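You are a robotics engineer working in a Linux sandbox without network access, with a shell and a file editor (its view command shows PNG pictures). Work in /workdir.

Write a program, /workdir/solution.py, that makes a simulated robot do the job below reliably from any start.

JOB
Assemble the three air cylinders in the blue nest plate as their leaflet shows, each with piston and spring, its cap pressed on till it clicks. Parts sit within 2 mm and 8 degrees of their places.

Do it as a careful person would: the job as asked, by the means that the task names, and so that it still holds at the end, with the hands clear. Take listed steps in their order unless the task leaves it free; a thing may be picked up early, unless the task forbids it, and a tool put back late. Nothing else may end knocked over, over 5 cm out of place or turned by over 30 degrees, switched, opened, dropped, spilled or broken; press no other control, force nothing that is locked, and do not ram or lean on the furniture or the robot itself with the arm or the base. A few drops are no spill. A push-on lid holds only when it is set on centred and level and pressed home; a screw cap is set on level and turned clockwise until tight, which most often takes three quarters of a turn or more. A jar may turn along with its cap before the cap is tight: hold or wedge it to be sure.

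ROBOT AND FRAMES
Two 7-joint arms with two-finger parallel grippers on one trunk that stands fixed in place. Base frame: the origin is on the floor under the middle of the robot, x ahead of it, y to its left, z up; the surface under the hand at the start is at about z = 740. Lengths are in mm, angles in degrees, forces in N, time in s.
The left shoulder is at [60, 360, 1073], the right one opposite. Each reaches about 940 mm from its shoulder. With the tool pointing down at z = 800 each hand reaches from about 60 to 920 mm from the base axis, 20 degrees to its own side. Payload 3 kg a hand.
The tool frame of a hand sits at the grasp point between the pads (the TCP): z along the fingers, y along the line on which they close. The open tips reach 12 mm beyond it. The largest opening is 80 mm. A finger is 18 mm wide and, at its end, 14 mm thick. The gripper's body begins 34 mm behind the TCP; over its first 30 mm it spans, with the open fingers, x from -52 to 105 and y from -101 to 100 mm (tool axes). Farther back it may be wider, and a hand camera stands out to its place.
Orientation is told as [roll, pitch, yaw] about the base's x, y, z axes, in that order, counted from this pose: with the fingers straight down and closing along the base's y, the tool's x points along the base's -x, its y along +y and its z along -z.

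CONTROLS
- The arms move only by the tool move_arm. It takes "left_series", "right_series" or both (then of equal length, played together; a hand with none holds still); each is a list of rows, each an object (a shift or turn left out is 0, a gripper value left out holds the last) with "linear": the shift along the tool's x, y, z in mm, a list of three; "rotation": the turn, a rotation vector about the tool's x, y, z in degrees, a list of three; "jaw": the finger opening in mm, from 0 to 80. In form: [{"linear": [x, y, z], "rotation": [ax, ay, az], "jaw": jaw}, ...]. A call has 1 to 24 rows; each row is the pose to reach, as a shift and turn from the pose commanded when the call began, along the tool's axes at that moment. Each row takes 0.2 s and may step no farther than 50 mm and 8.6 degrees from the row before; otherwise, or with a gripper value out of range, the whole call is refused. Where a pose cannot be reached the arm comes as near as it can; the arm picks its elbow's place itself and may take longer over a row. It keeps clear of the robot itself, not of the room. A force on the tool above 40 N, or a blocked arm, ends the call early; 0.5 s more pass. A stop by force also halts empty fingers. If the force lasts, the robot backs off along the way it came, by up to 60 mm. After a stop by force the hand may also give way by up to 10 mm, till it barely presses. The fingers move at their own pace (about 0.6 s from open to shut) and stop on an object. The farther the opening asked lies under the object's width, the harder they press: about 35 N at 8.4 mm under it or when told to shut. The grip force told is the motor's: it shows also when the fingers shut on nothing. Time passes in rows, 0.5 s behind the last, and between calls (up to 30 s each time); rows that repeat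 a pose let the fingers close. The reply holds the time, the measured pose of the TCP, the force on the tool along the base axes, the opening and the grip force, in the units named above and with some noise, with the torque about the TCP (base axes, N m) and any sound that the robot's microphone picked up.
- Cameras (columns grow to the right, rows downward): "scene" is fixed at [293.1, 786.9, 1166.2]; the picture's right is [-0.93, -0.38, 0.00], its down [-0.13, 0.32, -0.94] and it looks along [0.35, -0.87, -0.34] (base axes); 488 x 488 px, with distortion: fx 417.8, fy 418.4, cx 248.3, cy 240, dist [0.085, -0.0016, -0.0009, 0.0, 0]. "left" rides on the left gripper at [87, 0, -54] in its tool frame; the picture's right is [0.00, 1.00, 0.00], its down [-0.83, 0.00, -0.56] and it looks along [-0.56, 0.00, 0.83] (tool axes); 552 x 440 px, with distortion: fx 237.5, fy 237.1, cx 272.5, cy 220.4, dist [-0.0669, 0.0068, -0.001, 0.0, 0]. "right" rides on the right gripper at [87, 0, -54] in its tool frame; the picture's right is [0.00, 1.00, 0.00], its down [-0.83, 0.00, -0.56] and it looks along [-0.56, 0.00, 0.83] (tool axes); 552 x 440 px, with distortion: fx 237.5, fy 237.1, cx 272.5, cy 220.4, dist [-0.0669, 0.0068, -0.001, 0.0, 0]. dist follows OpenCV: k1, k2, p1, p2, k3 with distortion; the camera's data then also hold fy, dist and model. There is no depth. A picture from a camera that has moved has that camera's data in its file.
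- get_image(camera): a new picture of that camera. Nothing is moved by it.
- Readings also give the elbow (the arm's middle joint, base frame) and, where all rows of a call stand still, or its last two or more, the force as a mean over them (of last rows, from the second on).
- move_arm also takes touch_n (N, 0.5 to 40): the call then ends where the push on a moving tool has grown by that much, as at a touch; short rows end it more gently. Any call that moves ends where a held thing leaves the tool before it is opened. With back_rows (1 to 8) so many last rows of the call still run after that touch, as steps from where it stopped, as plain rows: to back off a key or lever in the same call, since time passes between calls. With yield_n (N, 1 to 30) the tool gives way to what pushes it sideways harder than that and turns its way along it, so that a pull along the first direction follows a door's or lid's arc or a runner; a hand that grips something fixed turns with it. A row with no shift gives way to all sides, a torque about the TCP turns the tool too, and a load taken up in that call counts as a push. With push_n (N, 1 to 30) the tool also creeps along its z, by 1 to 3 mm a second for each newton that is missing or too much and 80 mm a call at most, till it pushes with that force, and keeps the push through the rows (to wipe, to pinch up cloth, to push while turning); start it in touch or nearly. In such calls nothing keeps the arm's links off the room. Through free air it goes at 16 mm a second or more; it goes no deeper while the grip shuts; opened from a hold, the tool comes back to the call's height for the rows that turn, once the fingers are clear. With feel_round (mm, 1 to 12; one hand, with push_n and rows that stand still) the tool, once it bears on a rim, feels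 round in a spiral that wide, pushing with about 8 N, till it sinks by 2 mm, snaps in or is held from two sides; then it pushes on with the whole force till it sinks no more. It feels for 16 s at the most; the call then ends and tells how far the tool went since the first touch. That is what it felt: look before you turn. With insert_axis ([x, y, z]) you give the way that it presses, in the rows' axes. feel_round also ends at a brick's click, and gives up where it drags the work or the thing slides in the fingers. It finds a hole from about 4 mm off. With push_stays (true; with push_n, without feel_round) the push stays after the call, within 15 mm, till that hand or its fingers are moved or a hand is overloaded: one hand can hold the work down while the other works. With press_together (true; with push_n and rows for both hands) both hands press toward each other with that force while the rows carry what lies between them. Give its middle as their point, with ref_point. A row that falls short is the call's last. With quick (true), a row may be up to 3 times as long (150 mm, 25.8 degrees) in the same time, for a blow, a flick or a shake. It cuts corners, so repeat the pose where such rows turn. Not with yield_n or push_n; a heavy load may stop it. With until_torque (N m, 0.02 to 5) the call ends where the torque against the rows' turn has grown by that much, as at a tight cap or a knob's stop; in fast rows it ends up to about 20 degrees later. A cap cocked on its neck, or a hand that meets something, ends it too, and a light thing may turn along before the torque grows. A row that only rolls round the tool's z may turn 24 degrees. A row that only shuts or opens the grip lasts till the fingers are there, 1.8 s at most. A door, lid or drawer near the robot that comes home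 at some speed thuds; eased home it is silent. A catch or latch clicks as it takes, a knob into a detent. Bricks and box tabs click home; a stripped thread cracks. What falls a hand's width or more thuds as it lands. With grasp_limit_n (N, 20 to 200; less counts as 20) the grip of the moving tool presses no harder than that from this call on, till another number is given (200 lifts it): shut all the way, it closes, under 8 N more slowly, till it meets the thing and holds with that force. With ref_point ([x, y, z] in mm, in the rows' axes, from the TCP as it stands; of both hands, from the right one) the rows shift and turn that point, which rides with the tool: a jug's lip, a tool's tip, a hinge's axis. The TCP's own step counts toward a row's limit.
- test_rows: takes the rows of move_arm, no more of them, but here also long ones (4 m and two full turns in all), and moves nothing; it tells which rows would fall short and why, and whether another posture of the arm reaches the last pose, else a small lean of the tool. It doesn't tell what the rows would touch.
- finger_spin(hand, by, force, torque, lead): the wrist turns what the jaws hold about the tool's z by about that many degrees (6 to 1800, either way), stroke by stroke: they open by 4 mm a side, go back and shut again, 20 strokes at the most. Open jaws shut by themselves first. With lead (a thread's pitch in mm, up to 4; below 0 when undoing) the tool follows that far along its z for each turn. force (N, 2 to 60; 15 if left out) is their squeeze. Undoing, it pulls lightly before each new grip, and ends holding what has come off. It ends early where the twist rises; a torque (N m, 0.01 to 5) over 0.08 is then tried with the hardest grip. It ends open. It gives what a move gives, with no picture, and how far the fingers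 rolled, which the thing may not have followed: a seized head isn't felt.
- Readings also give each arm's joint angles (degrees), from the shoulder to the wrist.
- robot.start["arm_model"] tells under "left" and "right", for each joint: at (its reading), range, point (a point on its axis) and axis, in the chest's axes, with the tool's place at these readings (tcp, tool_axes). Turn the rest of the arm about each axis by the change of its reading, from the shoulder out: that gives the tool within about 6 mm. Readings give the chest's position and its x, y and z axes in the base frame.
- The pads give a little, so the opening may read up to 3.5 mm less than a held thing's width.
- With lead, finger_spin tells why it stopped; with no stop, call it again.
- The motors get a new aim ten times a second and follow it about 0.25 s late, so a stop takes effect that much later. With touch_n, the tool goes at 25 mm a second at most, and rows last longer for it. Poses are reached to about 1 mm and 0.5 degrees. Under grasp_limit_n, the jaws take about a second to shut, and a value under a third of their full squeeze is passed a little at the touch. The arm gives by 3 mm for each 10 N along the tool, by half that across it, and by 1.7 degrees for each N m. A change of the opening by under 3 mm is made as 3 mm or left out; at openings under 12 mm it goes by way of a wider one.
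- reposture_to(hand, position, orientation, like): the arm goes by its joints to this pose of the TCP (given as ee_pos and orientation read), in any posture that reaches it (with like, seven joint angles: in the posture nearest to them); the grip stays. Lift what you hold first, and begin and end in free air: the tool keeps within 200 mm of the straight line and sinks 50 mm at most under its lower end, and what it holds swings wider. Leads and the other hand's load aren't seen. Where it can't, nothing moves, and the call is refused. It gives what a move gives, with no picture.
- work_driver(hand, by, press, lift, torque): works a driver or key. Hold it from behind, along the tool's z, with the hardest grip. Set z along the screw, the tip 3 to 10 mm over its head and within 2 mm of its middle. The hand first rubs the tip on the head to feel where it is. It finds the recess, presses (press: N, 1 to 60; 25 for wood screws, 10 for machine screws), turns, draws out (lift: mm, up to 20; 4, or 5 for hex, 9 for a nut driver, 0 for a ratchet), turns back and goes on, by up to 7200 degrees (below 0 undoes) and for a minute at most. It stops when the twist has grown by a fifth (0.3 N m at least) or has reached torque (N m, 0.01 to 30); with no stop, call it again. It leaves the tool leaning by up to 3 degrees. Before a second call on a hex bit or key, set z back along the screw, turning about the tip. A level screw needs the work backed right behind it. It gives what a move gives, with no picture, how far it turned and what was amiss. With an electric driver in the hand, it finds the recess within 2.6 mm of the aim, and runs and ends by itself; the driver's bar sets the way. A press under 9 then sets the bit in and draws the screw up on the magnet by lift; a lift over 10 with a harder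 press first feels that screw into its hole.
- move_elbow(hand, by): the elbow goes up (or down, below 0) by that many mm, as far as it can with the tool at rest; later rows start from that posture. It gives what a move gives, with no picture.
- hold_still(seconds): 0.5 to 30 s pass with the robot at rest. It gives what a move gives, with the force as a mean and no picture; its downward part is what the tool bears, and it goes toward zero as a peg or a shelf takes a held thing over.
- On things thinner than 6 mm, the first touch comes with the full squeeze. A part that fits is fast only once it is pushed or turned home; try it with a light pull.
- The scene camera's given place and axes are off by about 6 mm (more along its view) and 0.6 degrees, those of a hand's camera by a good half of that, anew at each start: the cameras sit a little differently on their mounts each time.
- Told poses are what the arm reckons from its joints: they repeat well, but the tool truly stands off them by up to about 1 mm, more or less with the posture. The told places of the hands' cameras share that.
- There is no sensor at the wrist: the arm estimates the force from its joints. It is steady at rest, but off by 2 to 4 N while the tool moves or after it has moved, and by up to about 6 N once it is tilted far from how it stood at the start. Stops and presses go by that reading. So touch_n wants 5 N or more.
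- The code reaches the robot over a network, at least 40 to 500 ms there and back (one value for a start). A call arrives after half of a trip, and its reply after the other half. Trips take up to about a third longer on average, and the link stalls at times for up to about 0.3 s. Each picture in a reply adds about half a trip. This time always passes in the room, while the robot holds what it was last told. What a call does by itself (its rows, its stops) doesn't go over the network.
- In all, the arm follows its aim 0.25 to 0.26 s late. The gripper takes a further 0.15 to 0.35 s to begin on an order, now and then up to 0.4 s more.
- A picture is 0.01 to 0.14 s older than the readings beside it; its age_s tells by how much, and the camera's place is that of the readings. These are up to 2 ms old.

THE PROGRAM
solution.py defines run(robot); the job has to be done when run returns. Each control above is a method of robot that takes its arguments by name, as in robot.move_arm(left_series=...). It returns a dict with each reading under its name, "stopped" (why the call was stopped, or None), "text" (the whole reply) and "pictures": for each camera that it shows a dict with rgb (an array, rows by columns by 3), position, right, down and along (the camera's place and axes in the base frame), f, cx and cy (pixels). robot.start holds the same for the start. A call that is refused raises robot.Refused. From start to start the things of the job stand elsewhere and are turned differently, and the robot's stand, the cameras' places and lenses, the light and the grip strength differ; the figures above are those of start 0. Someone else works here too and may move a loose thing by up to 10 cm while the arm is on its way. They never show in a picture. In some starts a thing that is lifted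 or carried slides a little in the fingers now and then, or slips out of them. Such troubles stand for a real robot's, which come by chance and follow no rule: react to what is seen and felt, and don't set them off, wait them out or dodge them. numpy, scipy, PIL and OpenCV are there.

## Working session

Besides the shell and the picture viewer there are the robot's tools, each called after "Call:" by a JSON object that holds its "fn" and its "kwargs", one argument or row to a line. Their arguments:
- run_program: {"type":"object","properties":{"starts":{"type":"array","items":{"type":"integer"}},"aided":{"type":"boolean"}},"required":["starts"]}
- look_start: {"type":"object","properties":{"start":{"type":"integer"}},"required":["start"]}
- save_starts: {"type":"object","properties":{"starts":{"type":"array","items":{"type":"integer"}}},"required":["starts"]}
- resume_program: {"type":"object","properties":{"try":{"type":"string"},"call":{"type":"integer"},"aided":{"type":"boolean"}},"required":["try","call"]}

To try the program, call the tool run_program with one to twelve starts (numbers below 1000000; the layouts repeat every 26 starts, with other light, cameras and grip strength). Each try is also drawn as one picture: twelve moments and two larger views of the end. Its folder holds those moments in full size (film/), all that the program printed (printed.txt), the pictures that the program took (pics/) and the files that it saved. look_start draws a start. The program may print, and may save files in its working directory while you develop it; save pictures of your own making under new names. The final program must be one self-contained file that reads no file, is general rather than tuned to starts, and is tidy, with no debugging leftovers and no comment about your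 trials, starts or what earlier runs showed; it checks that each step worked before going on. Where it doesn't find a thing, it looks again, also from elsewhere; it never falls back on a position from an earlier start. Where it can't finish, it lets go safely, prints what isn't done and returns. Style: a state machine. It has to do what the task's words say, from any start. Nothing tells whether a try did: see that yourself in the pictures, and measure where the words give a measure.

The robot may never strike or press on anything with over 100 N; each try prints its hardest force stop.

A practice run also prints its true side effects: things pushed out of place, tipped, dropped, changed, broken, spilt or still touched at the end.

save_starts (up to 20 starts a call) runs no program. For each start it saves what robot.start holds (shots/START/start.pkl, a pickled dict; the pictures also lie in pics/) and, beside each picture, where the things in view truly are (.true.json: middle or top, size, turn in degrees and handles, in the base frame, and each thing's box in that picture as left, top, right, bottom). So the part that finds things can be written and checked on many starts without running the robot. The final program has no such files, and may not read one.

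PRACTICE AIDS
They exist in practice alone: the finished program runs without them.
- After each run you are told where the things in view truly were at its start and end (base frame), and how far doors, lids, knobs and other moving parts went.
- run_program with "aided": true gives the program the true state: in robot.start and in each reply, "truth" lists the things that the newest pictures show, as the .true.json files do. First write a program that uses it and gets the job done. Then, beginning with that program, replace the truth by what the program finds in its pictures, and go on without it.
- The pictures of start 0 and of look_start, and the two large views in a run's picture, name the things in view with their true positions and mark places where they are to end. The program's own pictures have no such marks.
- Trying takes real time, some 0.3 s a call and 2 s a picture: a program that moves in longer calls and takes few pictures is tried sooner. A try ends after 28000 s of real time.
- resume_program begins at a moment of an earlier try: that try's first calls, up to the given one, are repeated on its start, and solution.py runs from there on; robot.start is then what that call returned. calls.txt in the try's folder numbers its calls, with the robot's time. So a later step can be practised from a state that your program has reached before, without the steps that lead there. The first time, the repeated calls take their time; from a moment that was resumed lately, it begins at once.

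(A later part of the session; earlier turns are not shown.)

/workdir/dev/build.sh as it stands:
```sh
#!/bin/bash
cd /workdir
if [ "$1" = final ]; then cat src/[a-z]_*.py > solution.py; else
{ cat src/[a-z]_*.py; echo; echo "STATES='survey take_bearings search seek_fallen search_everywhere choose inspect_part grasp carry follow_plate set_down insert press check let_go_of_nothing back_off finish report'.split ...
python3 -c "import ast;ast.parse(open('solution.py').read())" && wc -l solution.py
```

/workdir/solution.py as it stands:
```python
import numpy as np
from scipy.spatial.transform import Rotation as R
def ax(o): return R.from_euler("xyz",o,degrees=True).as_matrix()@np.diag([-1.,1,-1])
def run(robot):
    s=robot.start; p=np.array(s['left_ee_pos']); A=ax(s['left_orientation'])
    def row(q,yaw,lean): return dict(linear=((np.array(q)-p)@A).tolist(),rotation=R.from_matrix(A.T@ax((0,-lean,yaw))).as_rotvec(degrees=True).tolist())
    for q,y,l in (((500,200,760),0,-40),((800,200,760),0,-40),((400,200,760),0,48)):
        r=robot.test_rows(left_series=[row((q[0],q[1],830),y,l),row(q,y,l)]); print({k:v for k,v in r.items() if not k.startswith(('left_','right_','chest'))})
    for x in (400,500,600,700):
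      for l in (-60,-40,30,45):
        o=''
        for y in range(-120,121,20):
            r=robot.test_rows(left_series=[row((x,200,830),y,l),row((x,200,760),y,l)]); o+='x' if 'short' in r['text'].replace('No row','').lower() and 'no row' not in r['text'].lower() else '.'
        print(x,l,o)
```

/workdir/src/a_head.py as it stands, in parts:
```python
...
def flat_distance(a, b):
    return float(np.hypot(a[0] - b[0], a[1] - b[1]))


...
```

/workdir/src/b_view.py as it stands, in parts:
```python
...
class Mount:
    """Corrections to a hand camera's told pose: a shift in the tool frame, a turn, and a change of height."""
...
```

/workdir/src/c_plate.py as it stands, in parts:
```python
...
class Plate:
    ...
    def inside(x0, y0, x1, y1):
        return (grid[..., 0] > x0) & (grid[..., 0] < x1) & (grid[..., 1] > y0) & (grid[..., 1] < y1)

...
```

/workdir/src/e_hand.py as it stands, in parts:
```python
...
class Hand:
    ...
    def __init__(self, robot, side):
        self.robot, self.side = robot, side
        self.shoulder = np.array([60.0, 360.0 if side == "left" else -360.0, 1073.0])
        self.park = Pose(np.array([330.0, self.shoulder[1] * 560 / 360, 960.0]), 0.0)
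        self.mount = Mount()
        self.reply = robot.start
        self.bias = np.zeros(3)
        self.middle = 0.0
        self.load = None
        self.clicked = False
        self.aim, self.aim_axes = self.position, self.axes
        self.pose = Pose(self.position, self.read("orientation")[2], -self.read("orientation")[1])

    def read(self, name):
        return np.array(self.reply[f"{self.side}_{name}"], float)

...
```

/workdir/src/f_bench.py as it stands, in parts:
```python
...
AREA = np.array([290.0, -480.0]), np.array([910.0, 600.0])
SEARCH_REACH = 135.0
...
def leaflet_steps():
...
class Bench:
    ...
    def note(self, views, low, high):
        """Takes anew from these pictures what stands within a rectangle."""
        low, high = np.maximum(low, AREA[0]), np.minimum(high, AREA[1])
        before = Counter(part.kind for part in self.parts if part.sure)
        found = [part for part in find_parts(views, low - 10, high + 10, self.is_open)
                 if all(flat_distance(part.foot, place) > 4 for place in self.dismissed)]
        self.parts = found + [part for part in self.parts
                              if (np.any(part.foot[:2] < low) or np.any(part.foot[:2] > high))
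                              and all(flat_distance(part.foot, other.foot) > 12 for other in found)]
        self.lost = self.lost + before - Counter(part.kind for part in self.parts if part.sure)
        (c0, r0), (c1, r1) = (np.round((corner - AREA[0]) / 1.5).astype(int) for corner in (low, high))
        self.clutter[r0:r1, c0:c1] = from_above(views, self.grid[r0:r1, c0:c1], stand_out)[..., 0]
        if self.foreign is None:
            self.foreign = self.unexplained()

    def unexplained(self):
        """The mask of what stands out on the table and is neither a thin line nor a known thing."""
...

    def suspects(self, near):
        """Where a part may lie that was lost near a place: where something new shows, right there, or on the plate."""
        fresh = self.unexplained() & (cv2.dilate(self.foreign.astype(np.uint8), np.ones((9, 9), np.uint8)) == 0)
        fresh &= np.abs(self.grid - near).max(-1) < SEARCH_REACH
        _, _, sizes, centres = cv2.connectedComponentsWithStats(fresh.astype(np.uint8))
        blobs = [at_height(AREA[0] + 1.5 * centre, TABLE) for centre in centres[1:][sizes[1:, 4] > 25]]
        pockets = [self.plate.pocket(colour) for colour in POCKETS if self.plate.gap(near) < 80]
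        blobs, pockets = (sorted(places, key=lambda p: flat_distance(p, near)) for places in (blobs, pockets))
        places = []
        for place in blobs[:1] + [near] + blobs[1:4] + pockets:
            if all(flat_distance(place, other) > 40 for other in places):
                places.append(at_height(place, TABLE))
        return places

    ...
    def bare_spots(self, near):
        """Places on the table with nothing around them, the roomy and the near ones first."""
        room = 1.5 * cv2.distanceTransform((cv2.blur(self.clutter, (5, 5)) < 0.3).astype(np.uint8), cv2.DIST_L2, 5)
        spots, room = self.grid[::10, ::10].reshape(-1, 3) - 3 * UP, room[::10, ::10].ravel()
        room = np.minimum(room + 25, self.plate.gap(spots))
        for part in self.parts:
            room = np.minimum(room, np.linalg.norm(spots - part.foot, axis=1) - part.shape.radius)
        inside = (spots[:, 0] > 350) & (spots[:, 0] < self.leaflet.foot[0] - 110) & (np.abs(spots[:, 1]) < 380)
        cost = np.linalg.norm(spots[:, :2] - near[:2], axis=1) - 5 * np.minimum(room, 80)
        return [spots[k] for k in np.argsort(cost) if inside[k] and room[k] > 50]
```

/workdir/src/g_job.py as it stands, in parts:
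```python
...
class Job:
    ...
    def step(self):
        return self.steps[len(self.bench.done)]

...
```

```bash
cd /workdir; cat src/g_job.py
```

```text
# ---------------------------------------------------------------- the job

NUDGES = [np.zeros(3)] + [radius * direction(angle) for radius, count in ((0.8, 6), (1.5, 8))
                          for angle in np.linspace(0, 360, count, endpoint=False)]


class Job:
    """The state machine. Each state is a method that gives the next state, or None at the end."""

    def __init__(self, robot):
        self.robot = robot
        self.hands = [Hand(robot, side) for side in ("left", "right")]
        self.hand = self.hands[0]
        self.bench = Bench()
        self.steps = leaflet_steps()
        self.tries = Counter()
        self.views, self.suspects = [], []
        self.part = self.leans = self.plan = self.target = self.trouble = None

    @property
    def step(self):
        return self.steps[len(self.bench.done)]

    def run(self):
        state = self.survey
        while state:
            try:
                state = state()
            except Slipped:
                state = self.let_go_of_nothing
            except (Blocked, self.robot.Refused):
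                state = self.back_off

    def count(self, what):
        """Counts a try of some kind at the present step; gives its number."""
        self.tries[what, len(self.bench.done)] += 1
        return self.tries[what, len(self.bench.done)]

    def fail(self, trouble):
        self.trouble = trouble
        return self.finish

    # -- getting about

    def use(self, hand):
        """Makes this the working hand, with the other one out of its way."""
        for other in self.hands:
            if other is not hand and flat_distance(other.position, other.park.position) > 10:
                self.hand = other
                self.travel(other.park)
        self.hand = hand

    def use_hand_near(self, place):
        self.use(min(self.hands, key=lambda hand: max(flat_distance(place, hand.shoulder), 650) - (hand is self.hand)))

    def travel(self, goal, rests=1):
        """Takes the hand, high above the parts, to a pose or over it."""
        hand, bench = self.hand, self.bench
        hand.rise(goal.lean)
        goal = goal.raised(hand.safe_height(goal.lean))
        for pose in (bench.way_round(hand, hand.pose, goal) if bench.plate else []) + [goal]:
            hand.go(pose, rests=rests if pose is goal else 1, stride=25.0 if hand.load else 40.0)

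    def lower(self, place, heights, tip=lambda hand: hand.foot):
        """Brings the held part's foot down to each height in turn, steering it onto the plumb line through a place.

        Gives False if something was touched on the way.
        """
        hand = self.hand
        for z in heights:
            error = at_height(place, z) - tip(hand)
            aside = np.hypot(*error[:2])
            error[:2] *= np.clip(1 - 0.2 / max(aside, 0.1), 0, 0.6 if aside < 1.5 else 1)
            if not hand.move(hand.pose.moved(error), stride=1.5 if error[2] > -25 else 5.0, rests=2, touch_n=6):
                return False
        return True

    def open_and_rise(self):
        hand = self.hand
        width, hand.load = hand.load.shape.width, None
        hand.set_jaws(width + 12)
        hand.rise()

    # -- looking

    def look_from(self, pose, rests=3):
        self.travel(pose, rests)
        return self.hand.look()

    def hide_load(self, view):
        if self.hand.load:
            view.hide(view.tcp + self.hand.load.body @ view.axes.T, 6)
        return view

    def look_over(self, points):
        """Pictures from high above each of these places that the working hand can get near."""
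        hand = self.hand
        poses = [self.bench.viewpoint(hand, at_height(p, TABLE), 885.0, hand.facing(p), slant=6.0) for p in points]
        return [self.hide_load(self.look_from(pose)) for pose in poses if pose]

    def look_around(self, centre):
        return self.look_over([centre + shift for shift in [0 * UP] + [95 * direction(a) for a in (45, 135, 225, 315)]])

    def look_closely(self, place, z):
        """Pictures of a place from several sides."""
        hand = self.hand
        poses = [self.bench.viewpoint(hand, place, z, hand.facing(place) + swing, slant=slant)
                 for swing, slant in ((-80, 24.0), (-20, 10.0), (20, 30.0), (80, 24.0))]
        return [self.look_from(pose) for pose in poses if pose]

    def find_plate_in(self, views, reach):
        bench = self.bench
        plate = seek_plate(views, bench.plate.centre[:2] - reach, bench.plate.centre[:2] + reach)
        if plate:
            fits = [fit_plate(view, plate, bench.empty_pockets) for view in views if view.sees_around(plate.centre, 40)]
            plate, support = max(fits, key=lambda fit: fit[1], default=(None, 0.0))
            if support > 0.65:
                bench.plate = plate

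    # -- states that find things

    def survey(self):
        """Looks over the whole table and finds the leaflet and the plate."""
        shift = 30.0 * (self.count("survey") - 1)
        if shift > 60:
            return self.fail("the nest plate was not found")
        self.views = []
        for hand, lanes in zip(self.hands, ((470, 300, 130), (-380, -210, -40))):
            self.use(hand)
            hand.set_jaws(80)
            for k, y in enumerate(lanes):
                for x in (450, 600, 750)[::-1 if k % 2 else 1]:
                    self.views.append(self.look_from(Pose(np.array([x - shift, y, 890.0 + shift]), 0.0), rests=1))
        self.bench.leaflet = find_leaflet(self.views)
        self.bench.plate = seek_plate(self.views, *AREA)
        return self.take_bearings if self.bench.plate else self.survey

    def take_bearings(self):
        """Looks at the far side of the table, calibrates both cameras on the plate, and finds the parts."""
        bench, first_seen = self.bench, self.bench.plate
        for hand, lanes in zip(self.hands[::-1], ((-60, -200, -340), (440, 320, 200, 80))):
            self.use(hand)
            self.views += self.look_over([np.array([bench.leaflet.foot[0] - 70, y, TABLE]) for y in lanes])
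            if not any(self.calibrate_camera() for _ in range(3)):
                return self.survey
        bench.plate, plate = first_seen, bench.plate
        bench.note(self.views, *AREA)
        bench.plate = plate
        return self.choose

    def calibrate_camera(self):
        hand, bench = self.hand, self.bench
        centre = bench.plate.centre
        ahead = hand.facing(centre)
        stations = ((70, 0, 20, 0, 850), (0, 0, 20, 70, 850), (0, -22, 10, 0, 850), (0, 0, 30, 0, 820),
                    (0, 22, 60, 0, 860), (0, 0, 20, -70, 850), (-70, 0, 20, 0, 850), (0, 0, 40, 0, 890))
        for back in np.arange(0.0, 400, 15):
            middle = at_height(centre, 0.25 * back) - back * direction(ahead)
            poses = [Pose(middle + turn((ahead + swing) * UP) @ place, np.clip(ahead + swing, -125, 125), lean)
                     for swing, lean, *place in stations]
            if all(hand.reaches(pose) and pose.clearance(80, bench.leaflet.body) > 15 for pose in poses):
                break
        views = [self.look_from(pose) for pose in poses]
        plate = seek_plate(views[-1:], centre[:2] - 120, centre[:2] + 120)
        if plate is None:
            return False
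        plate, support = calibrate(views, plate, POCKETS)
        bench.plate = plate
        return np.median(support) > 0.6 and flat_distance(plate.centre, centre) < 30

    def miss(self, part):
        """Notes that a part is not where it should be, and goes to look for it."""
        if part in self.bench.parts:
            self.bench.parts.remove(part)
        if not part.sure:
            return self.choose
        self.bench.lost[part.kind] += 1
        self.target = part.foot
        return self.search

    def search(self):
        """Looks around the place where a part went missing."""
        if self.count("search") > 10:
            return self.fail("a part could not be found")
        bench, centre = self.bench, at_height(self.target, TABLE)
        self.use_hand_near(centre)
        self.hand.set_jaws(80)
        views = self.look_around(centre)
        if views:
            self.find_plate_in(views, 120)
            bench.note(views, centre[:2] - SEARCH_REACH, centre[:2] + SEARCH_REACH)
        self.suspects = bench.suspects(centre)
        return self.seek_fallen if bench.lost else self.choose

    def seek_fallen(self):
        """Looks closely at the next place where a lost part may lie, and plans how to take it."""
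        bench = self.bench
        if not self.suspects:
            return self.search_everywhere
        place, kinds = self.suspects.pop(0) + 10 * UP, list(bench.lost)
        self.use_hand_near(place)
        for z, reach in ((830.0, 65), (815.0, 14)):
            views = self.look_closely(place, z)
            part = bench.find_fallen(views, kinds, place, reach) if views else None
            if part is None or part.score < 0.3:
                return self.seek_fallen
            place, kinds = part.middle, [part.kind]
        for hand in sorted(self.hands, key=lambda hand: hand is not self.hand):
            for self.plan, self.part in islice(bench.recoveries(hand, part), 0, 120, 8):
                self.use(hand)
                if hand.gets_to(self.plan):
                    bench.lost -= Counter([part.kind])
                    return self.grasp
        return self.seek_fallen

    def search_everywhere(self):
        """Looks over the whole table again, from other places than before."""
        bench, shift = self.bench, 40.0 * (self.count("everywhere") - 1)
        if shift > 40:
            return self.fail("a part could not be found")
        views = []
        for hand, lanes in zip(self.hands, ((510, 370, 230, 90), (-430, -300, -170, -40))):
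            self.use(hand)
            hand.set_jaws(80)
            views += self.look_over([np.array([x - shift, y - shift, TABLE]) for k, y in enumerate(lanes)
                                     for x in (340, 460, 580, 700, 810)[::-1 if k % 2 else 1]])
        self.find_plate_in(views, 300)
        bench.dismissed = []
        bench.note(views, *AREA)
        return self.choose

    # -- states that fetch a part

    def seat(self):
        return at_height(self.bench.plate.pocket(self.step.colour), self.step.release)

    def fitting_pose(self, hand, leans):
        return self.bench.grasp(hand, SHAPES[self.step.kind], self.seat(), leans, but=self.step.colour)

    def choose(self):
        """Picks the part and the hand for the next step."""
        bench = self.bench
        if len(bench.done) == len(self.steps):
            return self.finish
        if self.count("step") > 20:
            return self.fail("it failed too often")
        choices = []
        for hand in self.hands:
            fitting = self.fitting_pose(hand, LEANS[:2])
            for part in (part for part in bench.parts if part.kind == self.step.kind):
                direct = fitting and bench.grasp(hand, part.shape, part.foot, [fitting.lean], but=part)
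                grasp = direct or bench.grasp(hand, part.shape, part.foot, LEANS, but=part)
                if grasp:
                    cost = (300 * (not direct) + 40 * grasp.lean + 60 * (hand is not self.hand)
                            + 0.5 * flat_distance(part.foot, hand.shoulder) + 20000 * max(0.6 - part.score, 0))
                    choices.append((cost, hand, part, [grasp.lean] if direct else LEANS, grasp))
        if not choices:
            return self.search_everywhere
        _, hand, self.part, self.leans, self.plan = min(choices, key=lambda choice: choice[0])
        self.use(hand)
        return self.inspect_part

    def inspect_part(self):
        """Looks at the chosen part from close by, for its exact place and the best way to take it."""
        hand, bench, part = self.hand, self.bench, self.part
        for _ in range(2):
            pose = bench.viewpoint(hand, part.foot + part.shape.rings[0][1] * UP, SAFE_HEIGHT + 15, self.plan.yaw)
            if pose is None:
                break
            view = self.look_from(pose)
            foot, score = locate(view, part.shape, part.foot, 7)
            least = part.shape.likely + (0.25 - 0.01 * max(view.slant(foot) - 22, 0)) * (part.kind == "spring")
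            if score < least or not colour_fits(part.kind, face_colour(view, part.shape, foot)):
                bench.dismissed.append(part.foot)
                return self.miss(part)
            part.foot, part.score = foot, max(score, 0.7)
            plan, self.plan = self.plan, bench.grasp(hand, part.shape, foot, self.leans, but=part, view=view)
            if self.plan is None:
                return self.choose
            if abs(self.plan.yaw - plan.yaw) < 35:
                break
        return self.grasp

    def grasp(self):
        """Takes the part, and notes how it sits in the fingers."""
        hand, part, plan = self.hand, self.part, self.plan
        opening, z = part.shape.width + (7 if part.fallen else 12), plan.position[2]
        self.travel(plan)
        hand.set_jaws(opening)
        if not self.lower(plan.position, (z + 12, z + 5, z + 2, z), lambda hand: hand.position):
            if hand.position[2] > z + 1.5:
                return self.miss(part)
            hand.move(hand.pose.moved(0.7 * UP))
        hand.set_jaws(0)
        if abs(hand.opening - part.shape.width + 1) > 2.5:
            hand.set_jaws(opening)
            return self.miss(part)
        view = hand.look()
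        if not part.fallen:
            seen, score = locate(view, part.shape, part.foot, 3)
            if score > 0.6:
                hand.middle = np.clip((seen - view.tcp) @ view.axes[:, 1], -0.7, 0.7)
        grip = (part.foot - view.tcp) @ view.axes
        grip[1] = hand.middle
        hand.load = Load(part.shape, grip, unit(part.axis @ view.axes * [1, 0, 1]), hand.opening, view)
        hand.clicked = False
        self.bench.parts = [other for other in self.bench.parts if other is not part]
        hand.rise()
        return self.set_down if part.fallen else self.carry

    def carry(self):
        """Takes the part to the plate, and finds the exact place that it goes to."""
        hand, bench, step = self.hand, self.bench, self.step
        self.plan = self.fitting_pose(hand, [hand.pose.lean]) if hand.pose.lean < LEANS[2] else None
        seat = at_height(self.seat(), HOUSING_SEAT)
        shape = POCKET if step.kind in POCKETS else HOUSING
        pose = self.plan and bench.viewpoint(hand, seat + shape.height * UP, hand.safe_height(self.plan.lean),
                                             self.plan.yaw, self.plan.lean, opening=hand.opening, swings=False)
        if pose is None:
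            return self.set_down
        view = self.look_from(pose)
        if hand.load.has_slid(view):
            return self.set_down
        plate, support = fit_plate(self.hide_load(view), bench.plate, bench.empty_pockets)
        if support < 0.5 or flat_distance(plate.pocket(step.colour), seat) > 5:
            return self.follow_plate
        bench.plate = plate
        self.target, score = locate(view, shape, at_height(self.seat(), HOUSING_SEAT), 2.5)
        return self.insert if score > shape.likely - 0.08 else self.follow_plate

    def follow_plate(self):
        """Looks for the plate, which is not where it was."""
        if self.count("plate") > 4:
            return self.fail("the plate or a housing in it was not found again")
        views = self.look_around(self.bench.plate.centre)
        if views:
            self.find_plate_in(views, 150)
        return self.carry if self.hand.load else self.check

    def set_down(self):
        """Stands the held part on a bare spot, from which it can be taken afresh and brought to the plate."""
        hand, bench = self.hand, self.bench
        takers = [other for other in self.hands if self.fitting_pose(other, LEANS[:2])] or [hand]
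        spots = [spot for spot in bench.bare_spots(hand.position)
                 if flat_distance(spot, hand.shoulder) < 720
                 and any(flat_distance(spot, other.shoulder) < 720 for other in takers)]
        for lean, spot in product((hand.load.landing(hand.pose.lean)[0], hand.pose.lean), spots[:160:4]):
            plan = bench.put_down(hand, spot, lean)
            if plan and hand.gets_to(plan):
                break
        else:
            return self.fail("there is no free place to set a part down")
        self.travel(plan)
        self.lower(spot, (TABLE + 12, TABLE - 6))
        part = Part(self.part.kind, at_height(hand.foot, TABLE))
        bench.parts.append(part)
        bench.dismissed = [place for place in bench.dismissed if flat_distance(place, spot) > 20]
        self.open_and_rise()
        return self.finish if self.trouble else self.choose

    # -- states that fit a part

    def insert(self):
        """Lowers the part into its place, and tries a little to each side where it meets a rim."""
        hand, step = self.hand, self.step
        for nudge in NUDGES:
            place = self.target + nudge
            hand.go(hand.pose.moved(at_height(place - hand.foot, 0.0)), stride=15.0, rests=2)
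            heights = [gate + above for gate in step.gates for above in (7.5, 5.5, 3.5, 1.8)
                       if gate + above < hand.foot[2] - 0.5]
            if self.lower(place, heights):
                self.lower(place, [step.release - 1.0 * (step.kind != "spring")])
            if hand.foot[2] < step.release + 1.8:
                if step.kind == "cap":
                    return self.press
                self.open_and_rise()
                return self.check
            hand.move(hand.pose.moved(7.5 * UP), rests=2)
            if hand.load.has_slid(hand.look()):
                break
        return self.set_down

    def push_till_click(self):
        hand = self.hand
        for force in (18, 24, 30):
            if not hand.clicked:
                hand.move(hand.pose.moved(-16 * UP), stride=1.0, touch_n=force)
                hand.move(hand.pose.moved(1.5 * UP))

    def press(self):
        """Presses the cap home until it clicks: in the grip, else with the fingertips on both sides of the rod."""
        hand = self.hand
        if self.count("press") > 3:
            return self.fail("the cap does not click")
        if hand.load:
            self.push_till_click()
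            self.open_and_rise()
        else:
            above = at_height(self.target, self.step.seat + CAP.height + 15)
            self.travel(Pose(above, hand.pose.yaw))
            hand.set_jaws(15)
            self.lower(above, (above[2] + 8, above[2]), lambda hand: hand.position)
            self.push_till_click()
        return self.check

    def check(self):
        """Looks whether the part is in its place; from other sides too, if it doesn't seem so."""
        hand, bench, step = self.hand, self.bench, self.step
        yaw = hand.pose.yaw
        for swing in (0, 50, -50):
            pose = bench.viewpoint(hand, at_height(self.seat(), step.seat + 10), SAFE_HEIGHT + 20, yaw + swing)
            view = self.look_from(pose or hand.pose)
            plate, support = fit_plate(view, bench.plate, bench.empty_pockets)
            if support < 0.4 or flat_distance(plate.pocket(step.colour), self.seat()) > 5:
                return self.follow_plate
            self.target = plate.pocket(step.colour)
            if step.shows_in(view, self.target):
                if step.kind == "cap" and not hand.clicked:
                    return self.press
                bench.done.append(step)
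                return self.choose
        return self.miss(Part(step.kind, self.target))

    # -- states that deal with trouble

    def let_go_of_nothing(self):
        """The part has slipped out; over its place it may have fallen into it."""
        hand = self.hand
        part, hand.load = Part(self.part.kind, hand.foot), None
        hand.take_stock()
        hand.rise()
        hand.set_jaws(80)
        if part.kind == self.step.kind and flat_distance(part.foot, self.seat()) < 30:
            return self.check
        return self.miss(part)

    def back_off(self):
        """The hand has met something, or fell short."""
        if self.count("blocked") > 4:
            return self.report
        hand = self.hand
        hand.take_stock()
        hand.move(hand.pose.moved(40 * UP + 40 * unit(at_height(hand.shoulder - hand.position, 0.0))))
        if self.bench.foreign is None:
            return self.survey
        return self.set_down if hand.load else self.choose

    def finish(self):
        if self.hand.load and self.count("last set-down") == 1:
            return self.set_down
        self.travel(self.hand.park)
        return self.report

    def report(self):
        left = self.steps[len(self.bench.done):]
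        if left:
            print(f"Stopped: {self.trouble or 'the arm is blocked'}. Not fitted: "
                  + ", ".join(f"{step} of the {step.colour} cylinder" for step in left))
        else:
            print("All three cylinders are assembled.")


def run(robot):
    Job(robot).run()
```

```bash
cd /workdir; cat dev/trace.py dev/lib.py dev/t_plan.py dev/t_fall.py dev/sheet.py
```

```text
# ======== development tracing
import pickle, time, traceback
np.set_printoptions(precision=1,suppress=True,linewidth=220)
LOG=[]; STATE=['']; JOB=[None]; T0=time.time(); OUT=[]; BRIEF=[]
def P(*a):
    OUT.append(' '.join(map(str,a))); print(*a,flush=True)
def B(*a):
    P(*a); BRIEF.append(OUT[-1].strip())
NAME={'red cylinder housing':'red','silver cylinder housing':'silver','black cylinder housing':'black','white piston':'white','small brass piston':'brass','return spring':'spring','blue end cap':'cap'}
def _truth(kind,near,r=40):
    seen={}
    for l in LOG[-4:]:
        for t in l['truth'] or []:
            if NAME.get(t['name'])==kind and flat_distance(t['centre'],near)<r: seen[tuple(t['centre'])]=(t['centre'],t['tilt'],t['yaw'])
    return list(seen.values())
def _look(self):
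    rep=self.robot.get_image(camera=self.side); picture=rep['pictures'][self.side]
    class R:
        def get_image(s,camera): return rep
    robot,self.robot=self.robot,R()
    view=_look0(self); self.robot=robot
    j=JOB[0]; ld=self.load
    LOG.append(dict(tag='%d %s'%(len(j.bench.done),STATE[0]),hand=self.side,pic=picture,pos=self.read('ee_pos'),ori=self.read('orientation'),width=self.opening,truth=rep.get('truth'),mount=self.mount.value.copy(),load=ld and dict(kind=j.part.kind,grip=ld.grip,axis=ld.axis),plate=j.bench.plate and (j.bench.plate.centre,j.bench.plate.yaw),target=j.target,bias=self.bias,parts=[(p.kind,p.foot,p.score) for p in j.bench.parts],lost=dict(j.bench.lost)))
    return view
_look0=Hand.look; Hand.look=_look
_send0=Hand.send; NCALL=[0]; CARRIED=[0.0,0.0]
def _send(self,rows,**o):
    p0=self.position
    try: return _send0(self,rows,**o)
    finally:
        if self.load: CARRIED[0]+=np.linalg.norm(self.position-p0); CARRIED[1]+=np.linalg.norm(self.position-p0)
        else: CARRIED[1]=0
        r=self.reply; extra=[l for l in r['text'].split('\n') if not l.startswith(('left','right','chest','time','stopped','stops so'))]
        if r['stopped'] or extra or (o.get('touch_n') and STATE[0] in('insert','press')):
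            j=JOB[0]; f=self.foot if self.load else self.position
            P('      call',f-(at_height(j.target,0) if j.target is not None and STATE[0] in('insert','press') else 0),'F',r[self.side+'_ft_force'],'w',self.opening,o.get('touch_n',''),(r['stopped'] or '').replace('the force on the tool changed by as much as was asked; the commanded pose now lies on the row\'s line, as far along as the tool got','TOUCH')[:200],extra or '')
Hand.send=_send
_locate0=locate
def locate(view,shape,guess,reach):
    f,s=_locate0(view,shape,guess,reach)
    P('    locate#%d'%(len(LOG)-1),[k for k,v in {**SHAPES,'housing':HOUSING,'pocket':POCKET}.items() if v is shape][-1:],f,'d',(f-guess)[:2],'score %.2f slant %.0f'%(s,view.slant(f))); return f,s
_fp0=fit_plate
def fit_plate(view,guess,empty,**k):
    p,s=_fp0(view,guess,empty,**k); P('    plate#%d'%(len(LOG)-1),p.centre-guess.centre,'%.2f support %.2f'%(p.yaw-guess.yaw,s)); return p,s
_cal0=calibrate
def calibrate(views,guess,empty):
    p,s=_cal0(views,guess,empty); P('    cal',views[0].mount.value,p.centre,'%.1f'%p.yaw,np.round(100*s)); return p,s
_coil0=coil_in_bore
def coil_in_bore(view,foot):
    s=_coil0(view,foot); P('    coil %.2f'%s); return s
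_note0=Bench.note
def _note(self,*a,**k):
    _note0(self,*a,**k); P('    parts',' '.join('%s(%d,%d)%.2f'%(p.kind,*p.foot[:2],p.score) for p in self.parts),'lost',dict(self.lost))
Bench.note=_note
_ff0=Bench.find_fallen
def _ff(self,views,kinds,centre,reach):
    p=_ff0(self,views,kinds,centre,reach); LOG[-1]['fallen']=dict(n=len(views),kinds=kinds,centre=centre,reach=reach)
    B('    fallen#%d'%(len(LOG)-1),p.kind,p.middle,'tilt %.0f bear %.0f score %.2f'%(tilt_of(p.axis),bearing(p.axis),p.score),'true',_truth(p.kind,centre,90)); return p
Bench.find_fallen=_ff
_pd0=Bench.put_down
def _pd(self,hand,spot,lean):
    p=_pd0(self,hand,spot,lean)
    if p: P('    put_down',spot[:2],'yaw %.0f lean %.0f tilt %.0f'%(p.yaw,p.lean,tilt_of(p.axes@hand.load.axis)))
    return p
Bench.put_down=_pd
def _wrap(name):
    f=getattr(Job,name)
    def g(self):
        STATE[0]=name; h=self.hand
        (B if name in 'search search_everywhere follow_plate set_down back_off'.split() or name=='grasp' and self.part.fallen else P)('[%d] %s %s t=%.0f'%(len(self.bench.done),name,h.side,h.reply['time']), ('yaw %.0f lean %.0f'%(self.plan.yaw,self.plan.lean)) if name in('grasp','insert') else '', ('%s %s'%(self.part.kind,self.part.foot[:2])) if name=='inspect_part' else '')
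        try: return f(self)
        except (Slipped,Blocked) as e: B('  !!',type(e).__name__,name,self.part and self.part.kind,self.hand.position,'carried %.0f (this %.0f)'%tuple(CARRIED),(self.hand.reply['stopped'] or '')[:110]); raise
    setattr(Job,name,g)
for _n in STATES: 
    if hasattr(Job,_n): _wrap(_n)
_hs0=Load.has_slid
def _hs(self,later):
    r=_hs0(self,later)
    if r: B('    SLID#%d'%(len(LOG)-1),JOB[0].part.kind)
    return r
Load.has_slid=_hs
def main(robot): JOB[0].run()
def run(robot):
    JOB[0]=Job(robot)
    try: main(robot)
    except Exception: B(traceback.format_exc())
    pickle.dump(LOG,open('log.pkl','wb'))
    open('brief.txt','w').write('\n'.join(BRIEF)+'\ncarried %.0f\n'%CARRIED[0])
    print(('\n'+' '*70)*40+'\n'+OUT[-1],'done',len(JOB[0].bench.done),JOB[0].trouble)
import glob,pickle,os,time
_src=''.join(open(f).read() for f in sorted(glob.glob('/workdir/src/[a-g]_*.py')))
exec(compile(_src,'src','exec'))
def load(run):
    L=pickle.load(open(f'/workdir/runs/{run}/log.pkl','rb'))
    M={}
    for l in L:
        R=tool_axes(l['ori']); p=np.array(l['pos'],float)
        if l['hand'] not in M: M[l['hand']]=Mount()
        l['view']=View(l['pic'],R,l['width'],M[l['hand']])
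    return L,M
RUNS=sorted(f.split('/')[-2] for f in glob.glob('/workdir/runs/007_*/log.pkl'))
np.set_printoptions(precision=2,suppress=True,linewidth=200)
NAME={'red cylinder housing':'red','silver cylinder housing':'silver','black cylinder housing':'black','white piston':'white','small brass piston':'brass','return spring':'spring','blue end cap':'cap'}
def loadc(run):
    L,M=load(run); m=pickle.load(open('/workdir/dev/mounts.pkl','rb'))[run]
    for h in M: M[h].value=m[h]
    return L,M
import sys; sys.path.insert(0,'dev')
from t_fall import *
L=pickle.load(open('runs/012_start8/log.pkl','rb'))
M={l['hand']:l['mount'] for l in L}
for l in L: l['mount']=M[l['hand']]
vs=[view(l) for l in L[:21]+L[29:33]]
class Rb: start=pickle.load(open('shots/8/start.pkl','rb'))
b=Bench(); b.leaflet=find_leaflet(vs); b.plate=Plate(*L[50]['plate']); b.note(vs,*AREA); h=Hand(Rb,'left')
print(b.suspects(np.array([600,100,740.])),b.foreign.sum())
for kind,tilt,z in (('spring',90,6.4),('white',100.5,None),('brass',97,None),('red',90,20),('red',180,None),('cap',180,None),('cap',90,None)):
  for be in (0,100,180):
    ax=np.sin(np.radians(tilt))*direction(be)+np.cos(np.radians(tilt))*UP
    p=Part(kind,np.array([680,-150,0.]),1,ax); p.foot=p.foot+(TABLE-p.body[:,2].min())*UP
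    t=time.time(); r=next(b.recoveries(h,p),None)
    if r is None: print(kind,tilt,be,None); continue
    pose,q=r; ld=Load(q.shape,(q.foot-pose.position)@pose.axes,unit(q.axis@pose.axes*[1,0,1])); h.load=ld
    lean,c=ld.landing(pose.lean); sp=b.bare_spots(pose.position); pd=next(filter(None,(b.put_down(h,s,lean) for s in sp[:160:4])),None)
    print(kind,tilt,be,'yaw %.0f lean %.0f z %.1f bite %.1f -> lean %.0f tilt %.0f'%(pose.yaw,pose.lean,pose.position[2],ld.bite,lean,tilt_of(Pose(0,0,lean).axes@ld.axis)),pd and (pd.position,round(pd.yaw)),'%.1fs'%(time.time()-t)); h.load=None
h.load=Load(SPRING,np.array([0,0,16.]),np.array([0,0,-1.]))
t=time.time(); print([p.position for p in b.way_round(h,Pose(np.array([400,100,816.]),0),Pose(np.array([560,100,816.]),0))],time.time()-t)
import sys; sys.path.insert(0,'dev')
from lib import *
def view(l):
    m=Mount(); m.value=l['mount']; return View(l['pic'],tool_axes(l['ori']),l['width'],m)
def draw(v,part,size=32,scale=4):
    u,w=np.round(v.project(part.middle)).astype(int)
    im=cv2.copyMakeBorder(v.rgb,200,200,200,200,0)[np.clip(w,-100,540)+200-size:np.clip(w,-100,540)+200+size,np.clip(u,-100,650)+200-size:np.clip(u,-100,650)+200+size,::-1]
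    im=cv2.resize(im,None,fx=scale,fy=scale,interpolation=cv2.INTER_CUBIC)
    p,t,l=part.shape.contour; s=unit(v.eye-part.middle); f=frames(part.axis,s)
    wt=l[int(round(np.degrees(np.arccos(s@part.axis))/5))]
    for q in (v.project(part.foot+p[wt>0]@f)-[u-size,w-size]+.5)*scale: cv2.circle(im,tuple(q.astype(int)),1,(255,0,255),-1)
    return im
if __name__=='__main__':
    L=pickle.load(open('runs/010_start8/log.pkl','rb'))
    rows=[]
    for ids,c in ((range(122,127),(425,-60)),(range(141,146),(559,89))):
        vs=[view(L[i]) for i in ids]; plate=Plate(*L[ids[-1]]['plate']); c=np.array([*c,TABLE])
        st=leaflet_steps()[:6]
        parts=[Part(s.kind,at_height(plate.pocket(s.colour),s.seat)) for s in st]+[Part('spring',np.array([671,52,740.]))]
        rel=Relief(c,plate,parts)
        g=level_grid(c[:2]-110,c[:2]+110,TABLE+3,1.5)
        cl=cv2.blur(from_above(vs,g,stand_out)[...,0],(5,5))>0.3
        spots=g[cl|(plate.gap(g)<15)]
        for kind in ('spring','white','brass','cap','silver','black','red'):
            t=time.time(); p=find_fallen(vs,kind,rel,spots)
            print(kind,len(spots),p.middle,'tilt %.0f bearing %.0f score %.2f'%(tilt_of(p.axis),bearing(p.axis),p.score),'%.1fs'%(time.time()-t))
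            if kind=='spring': rows.append(np.hstack([draw(v,p) for v in vs]))
    cv2.imwrite('/tmp/s.png',np.vstack(rows))
import sys,pickle,cv2,numpy as np
def sheet(L,out,cols=4,crop=(150,100,400,330),scale=1.5):
    ims=[]
    for l in L:
        im=np.ascontiguousarray(l['pic']['rgb'][crop[1]:crop[3],crop[0]:crop[2],::-1])
        im=cv2.resize(im,None,fx=scale,fy=scale,interpolation=cv2.INTER_CUBIC)
        cv2.putText(im,str(l['tag'])[:40],(3,14),0,.5,(0,255,255),1); ims.append(im)
    while len(ims)%cols: ims.append(ims[0]*0)
    cv2.imwrite(out,np.vstack([np.hstack(ims[i:i+cols]) for i in range(0,len(ims),cols)]))
if __name__=='__main__':
    L=pickle.load(open(sys.argv[1]+'/log.pkl','rb'))
    a,b=int(sys.argv[2]),int(sys.argv[3]); print(len(L))
    sheet(L[a:b],'/tmp/s.png')
```

```bash
cd /workdir; python3 - <<'E'
import re
p='src/f_bench.py'; s=open(p).read()
s=s.replace('''        self.lost = self.lost + before - Counter(part.kind for part in self.parts if part.sure)
''','''        after = Counter(part.kind for part in self.parts if part.sure)
        needed = Counter(step.kind for step in leaflet_steps()[len(self.done):])
        self.lost = (self.lost + before - after) & (needed - after)
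''')
s=s.replace('''    def suspects(self, near):
        """Where a part may lie that was lost near a place: where something new shows, right there, or on the plate."""
        fresh = self.unexplained() & (cv2.dilate(self.foreign.astype(np.uint8), np.ones((9, 9), np.uint8)) == 0)
        fresh &= np.abs(self.grid - near).max(-1) < SEARCH_REACH
''','''    def suspects(self, near, reach):
        """Where a part may lie that was lost near a place: where something new shows, right there, or on the plate."""
        fresh = self.unexplained() & (cv2.dilate(self.foreign.astype(np.uint8), np.ones((9, 9), np.uint8)) == 0)
        fresh &= np.abs(self.grid - near).max(-1) < reach
''')
s=s.replace('''        return [spots[k] for k in np.argsort(cost) if inside[k] and room[k] > 50]
''','''        chosen = []
        for k in np.argsort(cost):
            if inside[k] and room[k] > 50 and all(flat_distance(spots[k], other) > 25 for other in chosen):
                chosen.append(spots[k])
        return chosen
''')
open(p,'w').write(s)
p='src/g_job.py'; s=open(p).read()
s=s.replace("bench.suspects(centre)","bench.suspects(centre, SEARCH_REACH)")
s=s.replace('''        bench.note(views, *AREA)
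        return self.choose

    # -- states that fetch''','''        bench.note(views, *AREA)
        if any(part.kind == self.step.kind and part.sure for part in bench.parts) or self.target is None:
            return self.choose
        bench.lost |= Counter([self.step.kind])
        self.suspects = bench.suspects(self.target, np.inf)
        return self.seek_fallen

    # -- states that fetch''')
open(p,'w').write(s)
E
ls start0/pics; sed -n 1,60p runs/012_start8/printed.txt | cut -c1-200
```

```text
000_left.json
000_left.png
000_right.json
000_right.png
000_scene.json
000_scene.png
[0] survey left t=0 real=0  
[0] take_bearings right t=47 real=215  
    cal [ 1.73  4.07  0.07  0.09  0.1  -0.37  0.49] [497.72  92.25 758.  ] 105.4 [0.97 0.97 0.97 0.97 0.97 0.96 0.97 0.97]
    cal [ 1.2   0.43  1.89  0.1   0.38 -0.04  0.68] [499.48  93.74 758.  ] 105.7 [0.98 0.98 0.99 0.99 0.98 0.99 0.98 0.99]
    parts cap(750,256)0.97 cap(768,340)0.95 cap(405,302)0.95 red(665,269)0.95 silver(562,285)0.95 black(618,174)0.88 white(545,-77)0.92 white(594,55)0.86 brass(630,-55)0.82 spring(740,148)0.76 spring(
[0] choose left t=130 real=489  
[0] inspect_part left t=130 real=489  red [665.   269.53]
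    locate#41 ['black'] [665.05 269.81 740.  ] d [0.05 0.28] score 0.95 slant 15 bias [ 0.3  -0.58 -0.92]
[0] grasp left t=152 real=496 yaw -8 lean 0 
    locate#42 ['black'] [665.51 270.32 740.  ] d [0.46 0.52] score 0.95 slant 50 bias [ 0.4  -0.38 -0.72]
[0] carry left t=165 real=517  
    plate#43 [-0.07 -0.06  0.06] -0.04 support 0.99
    locate#43 ['pocket'] [511.28  32.62 750.  ] d [-0.03 -0.01] score 0.99 slant 17 bias [ 0.4  -0.76 -0.67]
[0] insert left t=169 real=522 yaw -36 lean 0 
      call [  0.03   0.05 765.65] F [1.1, -0.8, 0.5] w 39.4 6  
      call [  0.03   0.35 763.65] F [-0.2, 0.2, 1.2] w 39.4 6  
      call [ -0.07   0.15 761.75] F [0.9, -0.5, 0.4] w 39.4 6  
      call [ -0.17   0.05 759.45] F [0.2, -0.8, -0.1] w 39.4 6  
      call [  0.13   0.45 749.95] F [-0.9, -1.8, 0.0] w 39.4 6 stopped in row 8 (left hand): TOUCH 
[0] release left t=180 real=532  
[0] check left t=183 real=534  
[1] choose left t=185 real=536  
[1] inspect_part left t=185 real=536  silver [562.   285.63]
    locate#45 ['black'] [562.34 285.72 740.  ] d [0.34 0.09] score 0.96 slant 15 bias [ 0.33 -0.55 -1.17]
[1] grasp left t=188 real=538 yaw -8 lean 0 
    locate#46 ['black'] [562.74 286.2  740.  ] d [0.39 0.48] score 0.91 slant 49 bias [ 0.53 -0.25 -0.77]
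[1] carry left t=201 real=547  
      call [ -7.87 -68.99 799.6 ] F [-0.9, -1.0, -0.1] w 0.0  stopped in row 3 (left hand): the held thing left the tool; the commanded pose is now the measured one 
  !! Slipped [554.13 216.35 823.33] [554.13 216.35 823.33] stopped in row 3 (left hand): the held thing left the tool; the commanded pose is now the measured one
[1] let_go_of_nothing left t=202 real=548  
[1] search left t=204 real=549  
    plate#51 [-0.13 -0.21  0.02] 0.66 support 0.98
    parts cap(750,256)0.97 cap(768,340)0.95 cap(405,302)0.95 white(545,-77)0.92 white(594,55)0.86 brass(630,-55)0.82 spring(740,148)0.76 spring(671,51)0.75 spring(575,575)0.47 spring(593,586)0.43 spri
[1] choose left t=215 real=562  
[1] inspect_part left t=215 real=563  silver [559.13 260.64]
    locate#52 ['black'] [551.91 254.37 740.  ] d [-7.22 -6.27] score 0.02 slant 13 bias [ 0.65 -0.74 -0.72]
[1] search left t=221 real=566  
    plate#57 [ 0.05  0.2  -0.07] 0.64 support 0.97
    parts cap(750,256)0.97 cap(768,340)0.95 cap(405,302)0.95 white(545,-77)0.92 white(594,55)0.86 brass(630,-55)0.82 spring(740,148)0.76 spring(671,51)0.75 spring(575,575)0.47 spring(593,586)0.43 spri
[1] choose left t=233 real=578  
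[1] inspect_part left t=233 real=578  silver [496.13 240.64]
    locate#58 ['black'] [496.17 240.83 740.  ] d [0.04 0.19] score 0.93 slant 14 bias [ 0.32 -0.68 -0.87]
[1] grasp left t=238 real=581 yaw -45 lean 0 
    locate#59 ['black'] [496.2 241.  740. ] d [0.03 0.18] score 0.85 slant 50 bias [ 0.43 -0.49 -0.92]
[1] carry left t=252 real=590  
    plate#60 [0.22 0.39 0.21] 0.01 support 0.96
    locate#60 ['pocket'] [494.73  92.74 750.  ] d [-0.01  0.02] score 0.99 slant 17 bias [ 0.29 -0.21 -0.87]
[1] insert left t=254 real=595 yaw -32 lean 0 
      call [  0.14   0.25 766.25] F [-0.5, 0.9, 0.8] w 39.1 6  
      call [  0.14   0.15 763.45] F [-0.3, -0.9, 0.5] w 39.1 6  
      call [  0.34   0.05 761.65] F [0.2, -2.2, -0.4] w 39.1 6  
      call [  0.14   0.15 759.75] F [0.1, -0.5, 1.5] w 39.1 6  
      call [  0.14   0.05 749.75] F [-0.7, -1.0, 3.8] w 38.9 6  
[1] release left t=266 real=606  
[1] check left t=269 real=608  
[2] choose left t=271 real=609  
[2] inspect_part left t=271 real=609  black [620.13 174.64]
    locate#62 ['black'] [620.2  175.05 740.  ] d [0.06 0.41] score 0.94 slant 14 bias [ 0.31 -0.43 -0.82]
[2] grasp left t=273 real=611 yaw -18 lean 0 
    locate#63 ['black'] [620.6  175.51 740.  ] d [0.4  0.46] score 0.95 slant 49 bias [ 0.8  -0.26 -0.92]
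```

View /workdir/start0/pics/000_scene.png

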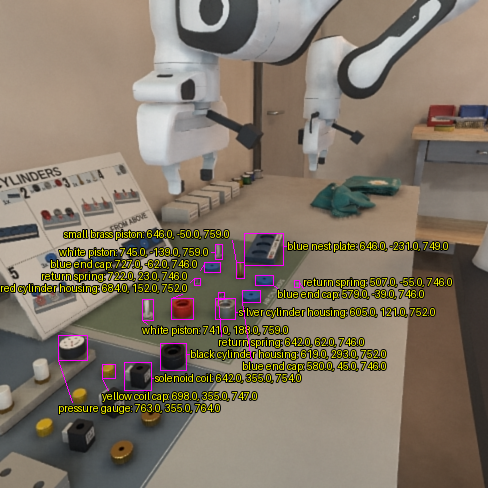

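```bash
cd /workdir; python3 - <<'E'
p='src/g_job.py'; s=open(p).read()
s=s.replace('''        if any(part.kind == self.step.kind and part.sure for part in bench.parts) or self.target is None:
            return self.choose
        bench.lost |= Counter([self.step.kind])
        self.suspects = bench.suspects(self.target, np.inf)
        return self.seek_fallen
''','''        if not any(part.kind == self.step.kind and part.sure for part in bench.parts):
            bench.lost |= Counter([self.step.kind])
        self.suspects = bench.suspects(self.missed_at.get(self.step.kind, bench.plate.centre), np.inf)
        return self.seek_fallen
''')
s=s.replace('''        if not self.suspects:
            return self.search_everywhere
''','''        if not (self.suspects and bench.lost):
            return self.choose
''')
s=s.replace('''        return self.seek_fallen if bench.lost else self.choose
''','''        return self.seek_fallen
''')
s=s.replace('''        self.bench.lost[part.kind] += 1
        self.target = part.foot
''','''        self.bench.lost[part.kind] += 1
        self.target = self.missed_at[part.kind] = part.foot
''')
s=s.replace('''        self.views, self.suspects = [], []
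''','''        self.views, self.suspects, self.missed_at = [], [], {}
''')
s=s.replace('''        spots = [spot for spot in bench.bare_spots(hand.position)
''','''        spots = [spot for spot in bench.bare_spots(hand.handy if self.part.fallen else hand.position)
''')
s=s.replace("spots[:160:4]):","spots[:80]):")
open(p,'w').write(s)
p='src/e_hand.py'; s=open(p).read()
s=s.replace('''        self.mount = Mount()
        self.reply''','''        self.handy = np.array([470.0, self.shoulder[1] / 2, TABLE])
        self.mount = Mount()
        self.reply''')
open(p,'w').write(s)
E
ls -la --time-style=full-iso runs/007_*/printed.txt runs/012_*/printed.txt runs/012_*/solution.py | awk '{print $7,$9}'; tail -n 2 runs/012_*/printed.txt | cut -c1-200; grep -h "real=" runs/012_start8/printed.txt | tail -1;  grep -h "real=" runs/012_start26/printed.txt | tail -1; dev/build.sh
```

```text
16:08:25.068765833 runs/007_start26/printed.txt
16:09:54.768205291 runs/007_start30/printed.txt
16:16:39.129077778 runs/007_start32/printed.txt
15:51:45.777014791 runs/007_start35/printed.txt
15:52:08.328895724 runs/007_start41/printed.txt
16:04:37.254612447 runs/007_start42/printed.txt
15:57:22.005028972 runs/007_start46/printed.txt
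16:02:04.496149626 runs/007_start49/printed.txt
18:37:19.653794781 runs/012_start26/printed.txt
18:17:27.747669814 runs/012_start26/solution.py
18:35:31.233429212 runs/012_start8/printed.txt
18:18:25.013590284 runs/012_start8/solution.py
==> runs/012_start26/printed.txt <==
[12] report right t=746 real=1191  
All three cylinders are assembled.

==> runs/012_start8/printed.txt <==
[12] report left t=683 real=1026  
All three cylinders are assembled.
[12] report left t=683 real=1026  
[12] report right t=746 real=1191  
1812 solution.py
```

Call:
{"fn": "run_program", "kwargs": {
  "starts": [15,5],
  "aided": true
}}

```text
start 15: the program ran to its end; ended at 783 s after 487 calls; force stops 0; side effects: none; picture: runs/014_start15/film.png
truly, at the start (base frame, mm): blue nest plate middle [692.0, 178.0, 749.0], turned -92.0 degrees; red cylinder housing middle [778.0, 354.0, 752.0], turned -72.0 degrees; white piston middle [839.0, -1.0, 759.0], turned -19.0 degrees; return spring middle [739.0, -44.0, 746.0], turned -76.0 degrees; silver cylinder housing middle [709.0, 322.0, 752.0], turned -54.0 degrees; white piston middle [527.0, -62.0, 759.0], turned -63.0 degrees; return spring middle [760.0, 76.0, 746.0], turned -130.0 degrees; black cylinder housing middle [513.0, 167.0, 752.0], turned 21.0 degrees; small brass piston middle [777.0, -145.0, 759.0], turned -30.0 degrees; return spring middle [588.0, 179.0, 746.0], turned 36.0 degrees; blue end cap middle [625.0, 377.0, 746.0], turned 168.0 degrees; blue end cap middle [595.0, 284.0, 746.0], turned -86.0 degrees; blue end cap middle [559.0, 26.0, 746.0], turned -72.0 degrees; solenoid coil middle [692.0, 505.0, 754.0], turned -85.0 degrees; brass thumb nut middle [628.0, 565.0, 747.0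], turned 90.0 degrees; yellow coil cap middle [748.0, 505.0, 747.0], turned 90.0 degrees
truly, at the end (base frame, mm): blue nest plate middle [692.0, 177.0, 749.0], turned -92.0 degrees; red cylinder housing middle [699.0, 239.0, 762.0], turned -82.0 degrees; white piston middle [697.0, 176.0, 772.0], turned -6.0 degrees; silver cylinder housing middle [696.0, 177.0, 762.0], turned -58.0 degrees; white piston middle [699.0, 239.0, 772.0], turned -30.0 degrees; black cylinder housing middle [693.0, 115.0, 762.0], turned -6.0 degrees; small brass piston middle [693.0, 115.0, 772.0], turned -9.0 degrees; blue end cap middle [696.0, 177.0, 777.0], turned 170.0 degrees; blue end cap middle [699.0, 239.0, 777.0], turned -128.0 degrees; blue end cap middle [693.0, 115.0, 777.0], turned -60.0 degrees; brass thumb nut middle [628.0, 565.0, 747.0], turned 90.0 degrees; solenoid coil middle [692.0, 564.0, 754.0], turned -102.0 degrees; solenoid coil middle [692.0, 505.0, 754.0], turned -85.0 degrees; solenoid coil middle [692.0, 626.0, 754.0], turned -82.0 degrees
                                               
                                                                      
                                                                      
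                                                                      
                                                                      
                                                                      
                                                                      
                                                                      
                                                                      
                                                                      
                                                                      
                                                                      
                                                                      
                                                                      
                                                                      
                                                                      
                                                                      
                                                                      
                                                                      
                                                                      
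                                                                      
                                                                      
                                                                      
                                                                      
                                                                      
                                                                      
                                                                      
                                                                      
                                                                      
                                                                      
                                                                      
                                                                      
                                                                      
                                                                      
                                                                      
[12] report left t=782   done 12 None

start 5: the program ran to its end; ended at 584 s after 399 calls; force stops 0; side effects: none; picture: runs/014_start5/film.png
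truly, at the start (base frame, mm): blue nest plate middle [578.0, 190.0, 749.0], turned -90.0 degrees; red cylinder housing middle [612.0, 404.0, 752.0], turned -70.0 degrees; white piston middle [384.0, 249.0, 759.0], turned 123.0 degrees; return spring middle [521.0, 33.0, 746.0], turned 128.0 degrees; silver cylinder housing middle [705.0, 206.0, 752.0], turned -88.0 degrees; white piston middle [700.0, 40.0, 759.0], turned 10.0 degrees; return spring middle [480.0, 273.0, 746.0], turned -117.0 degrees; black cylinder housing middle [383.0, 430.0, 752.0], turned 151.0 degrees; small brass piston middle [665.0, 257.0, 759.0], turned -38.0 degrees; return spring middle [448.0, 249.0, 746.0], turned 99.0 degrees; blue end cap middle [496.0, 109.0, 746.0], turned -138.0 degrees; blue end cap middle [693.0, 350.0, 746.0], turned -88.0 degrees; blue end cap middle [623.0, -25.0, 746.0], turned -126.0 degrees; solenoid coil middle [592.0, 555.0, 754.0], turned -85.0 degrees
truly, at the end (base frame, mm): blue nest plate middle [578.0, 190.0, 749.0], turned -90.0 degrees; red cylinder housing middle [582.0, 252.0, 762.0], turned -86.0 degrees; white piston middle [582.0, 252.0, 772.0], turned 128.0 degrees; silver cylinder housing middle [583.0, 190.0, 762.0], turned -123.0 degrees; white piston middle [583.0, 190.0, 772.0], turned 18.0 degrees; black cylinder housing middle [583.0, 128.0, 762.0], turned 95.0 degrees; small brass piston middle [583.0, 129.0, 772.0], turned -51.0 degrees; blue end cap middle [582.0, 252.0, 777.0], turned 141.0 degrees; blue end cap middle [583.0, 190.0, 777.0], turned -135.0 degrees; blue end cap middle [583.0, 128.0, 777.0], turned -136.0 degrees; brass thumb nut middle [528.0, 615.0, 747.0], turned 90.0 degrees; solenoid coil middle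 [592.0, 555.0, 754.0], turned -85.0 degrees
                                               
                                                                      
                                                                      
                                                                      
                                                                      
                                                                      
                                                                      
                                                                      
                                                                      
                                                                      
                                                                      
                                                                      
                                                                      
                                                                      
                                                                      
                                                                      
                                                                      
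                                                                      
                                                                      
                                                                      
                                                                      
                                                                      
                                                                      
                                                                      
                                                                      
                                                                      
                                                                      
                                                                      
                                                                      
                                                                      
                                                                      
                                                                      
                                                                      
                                                                      
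                                                                      
[12] report left t=584   done 12 None
```

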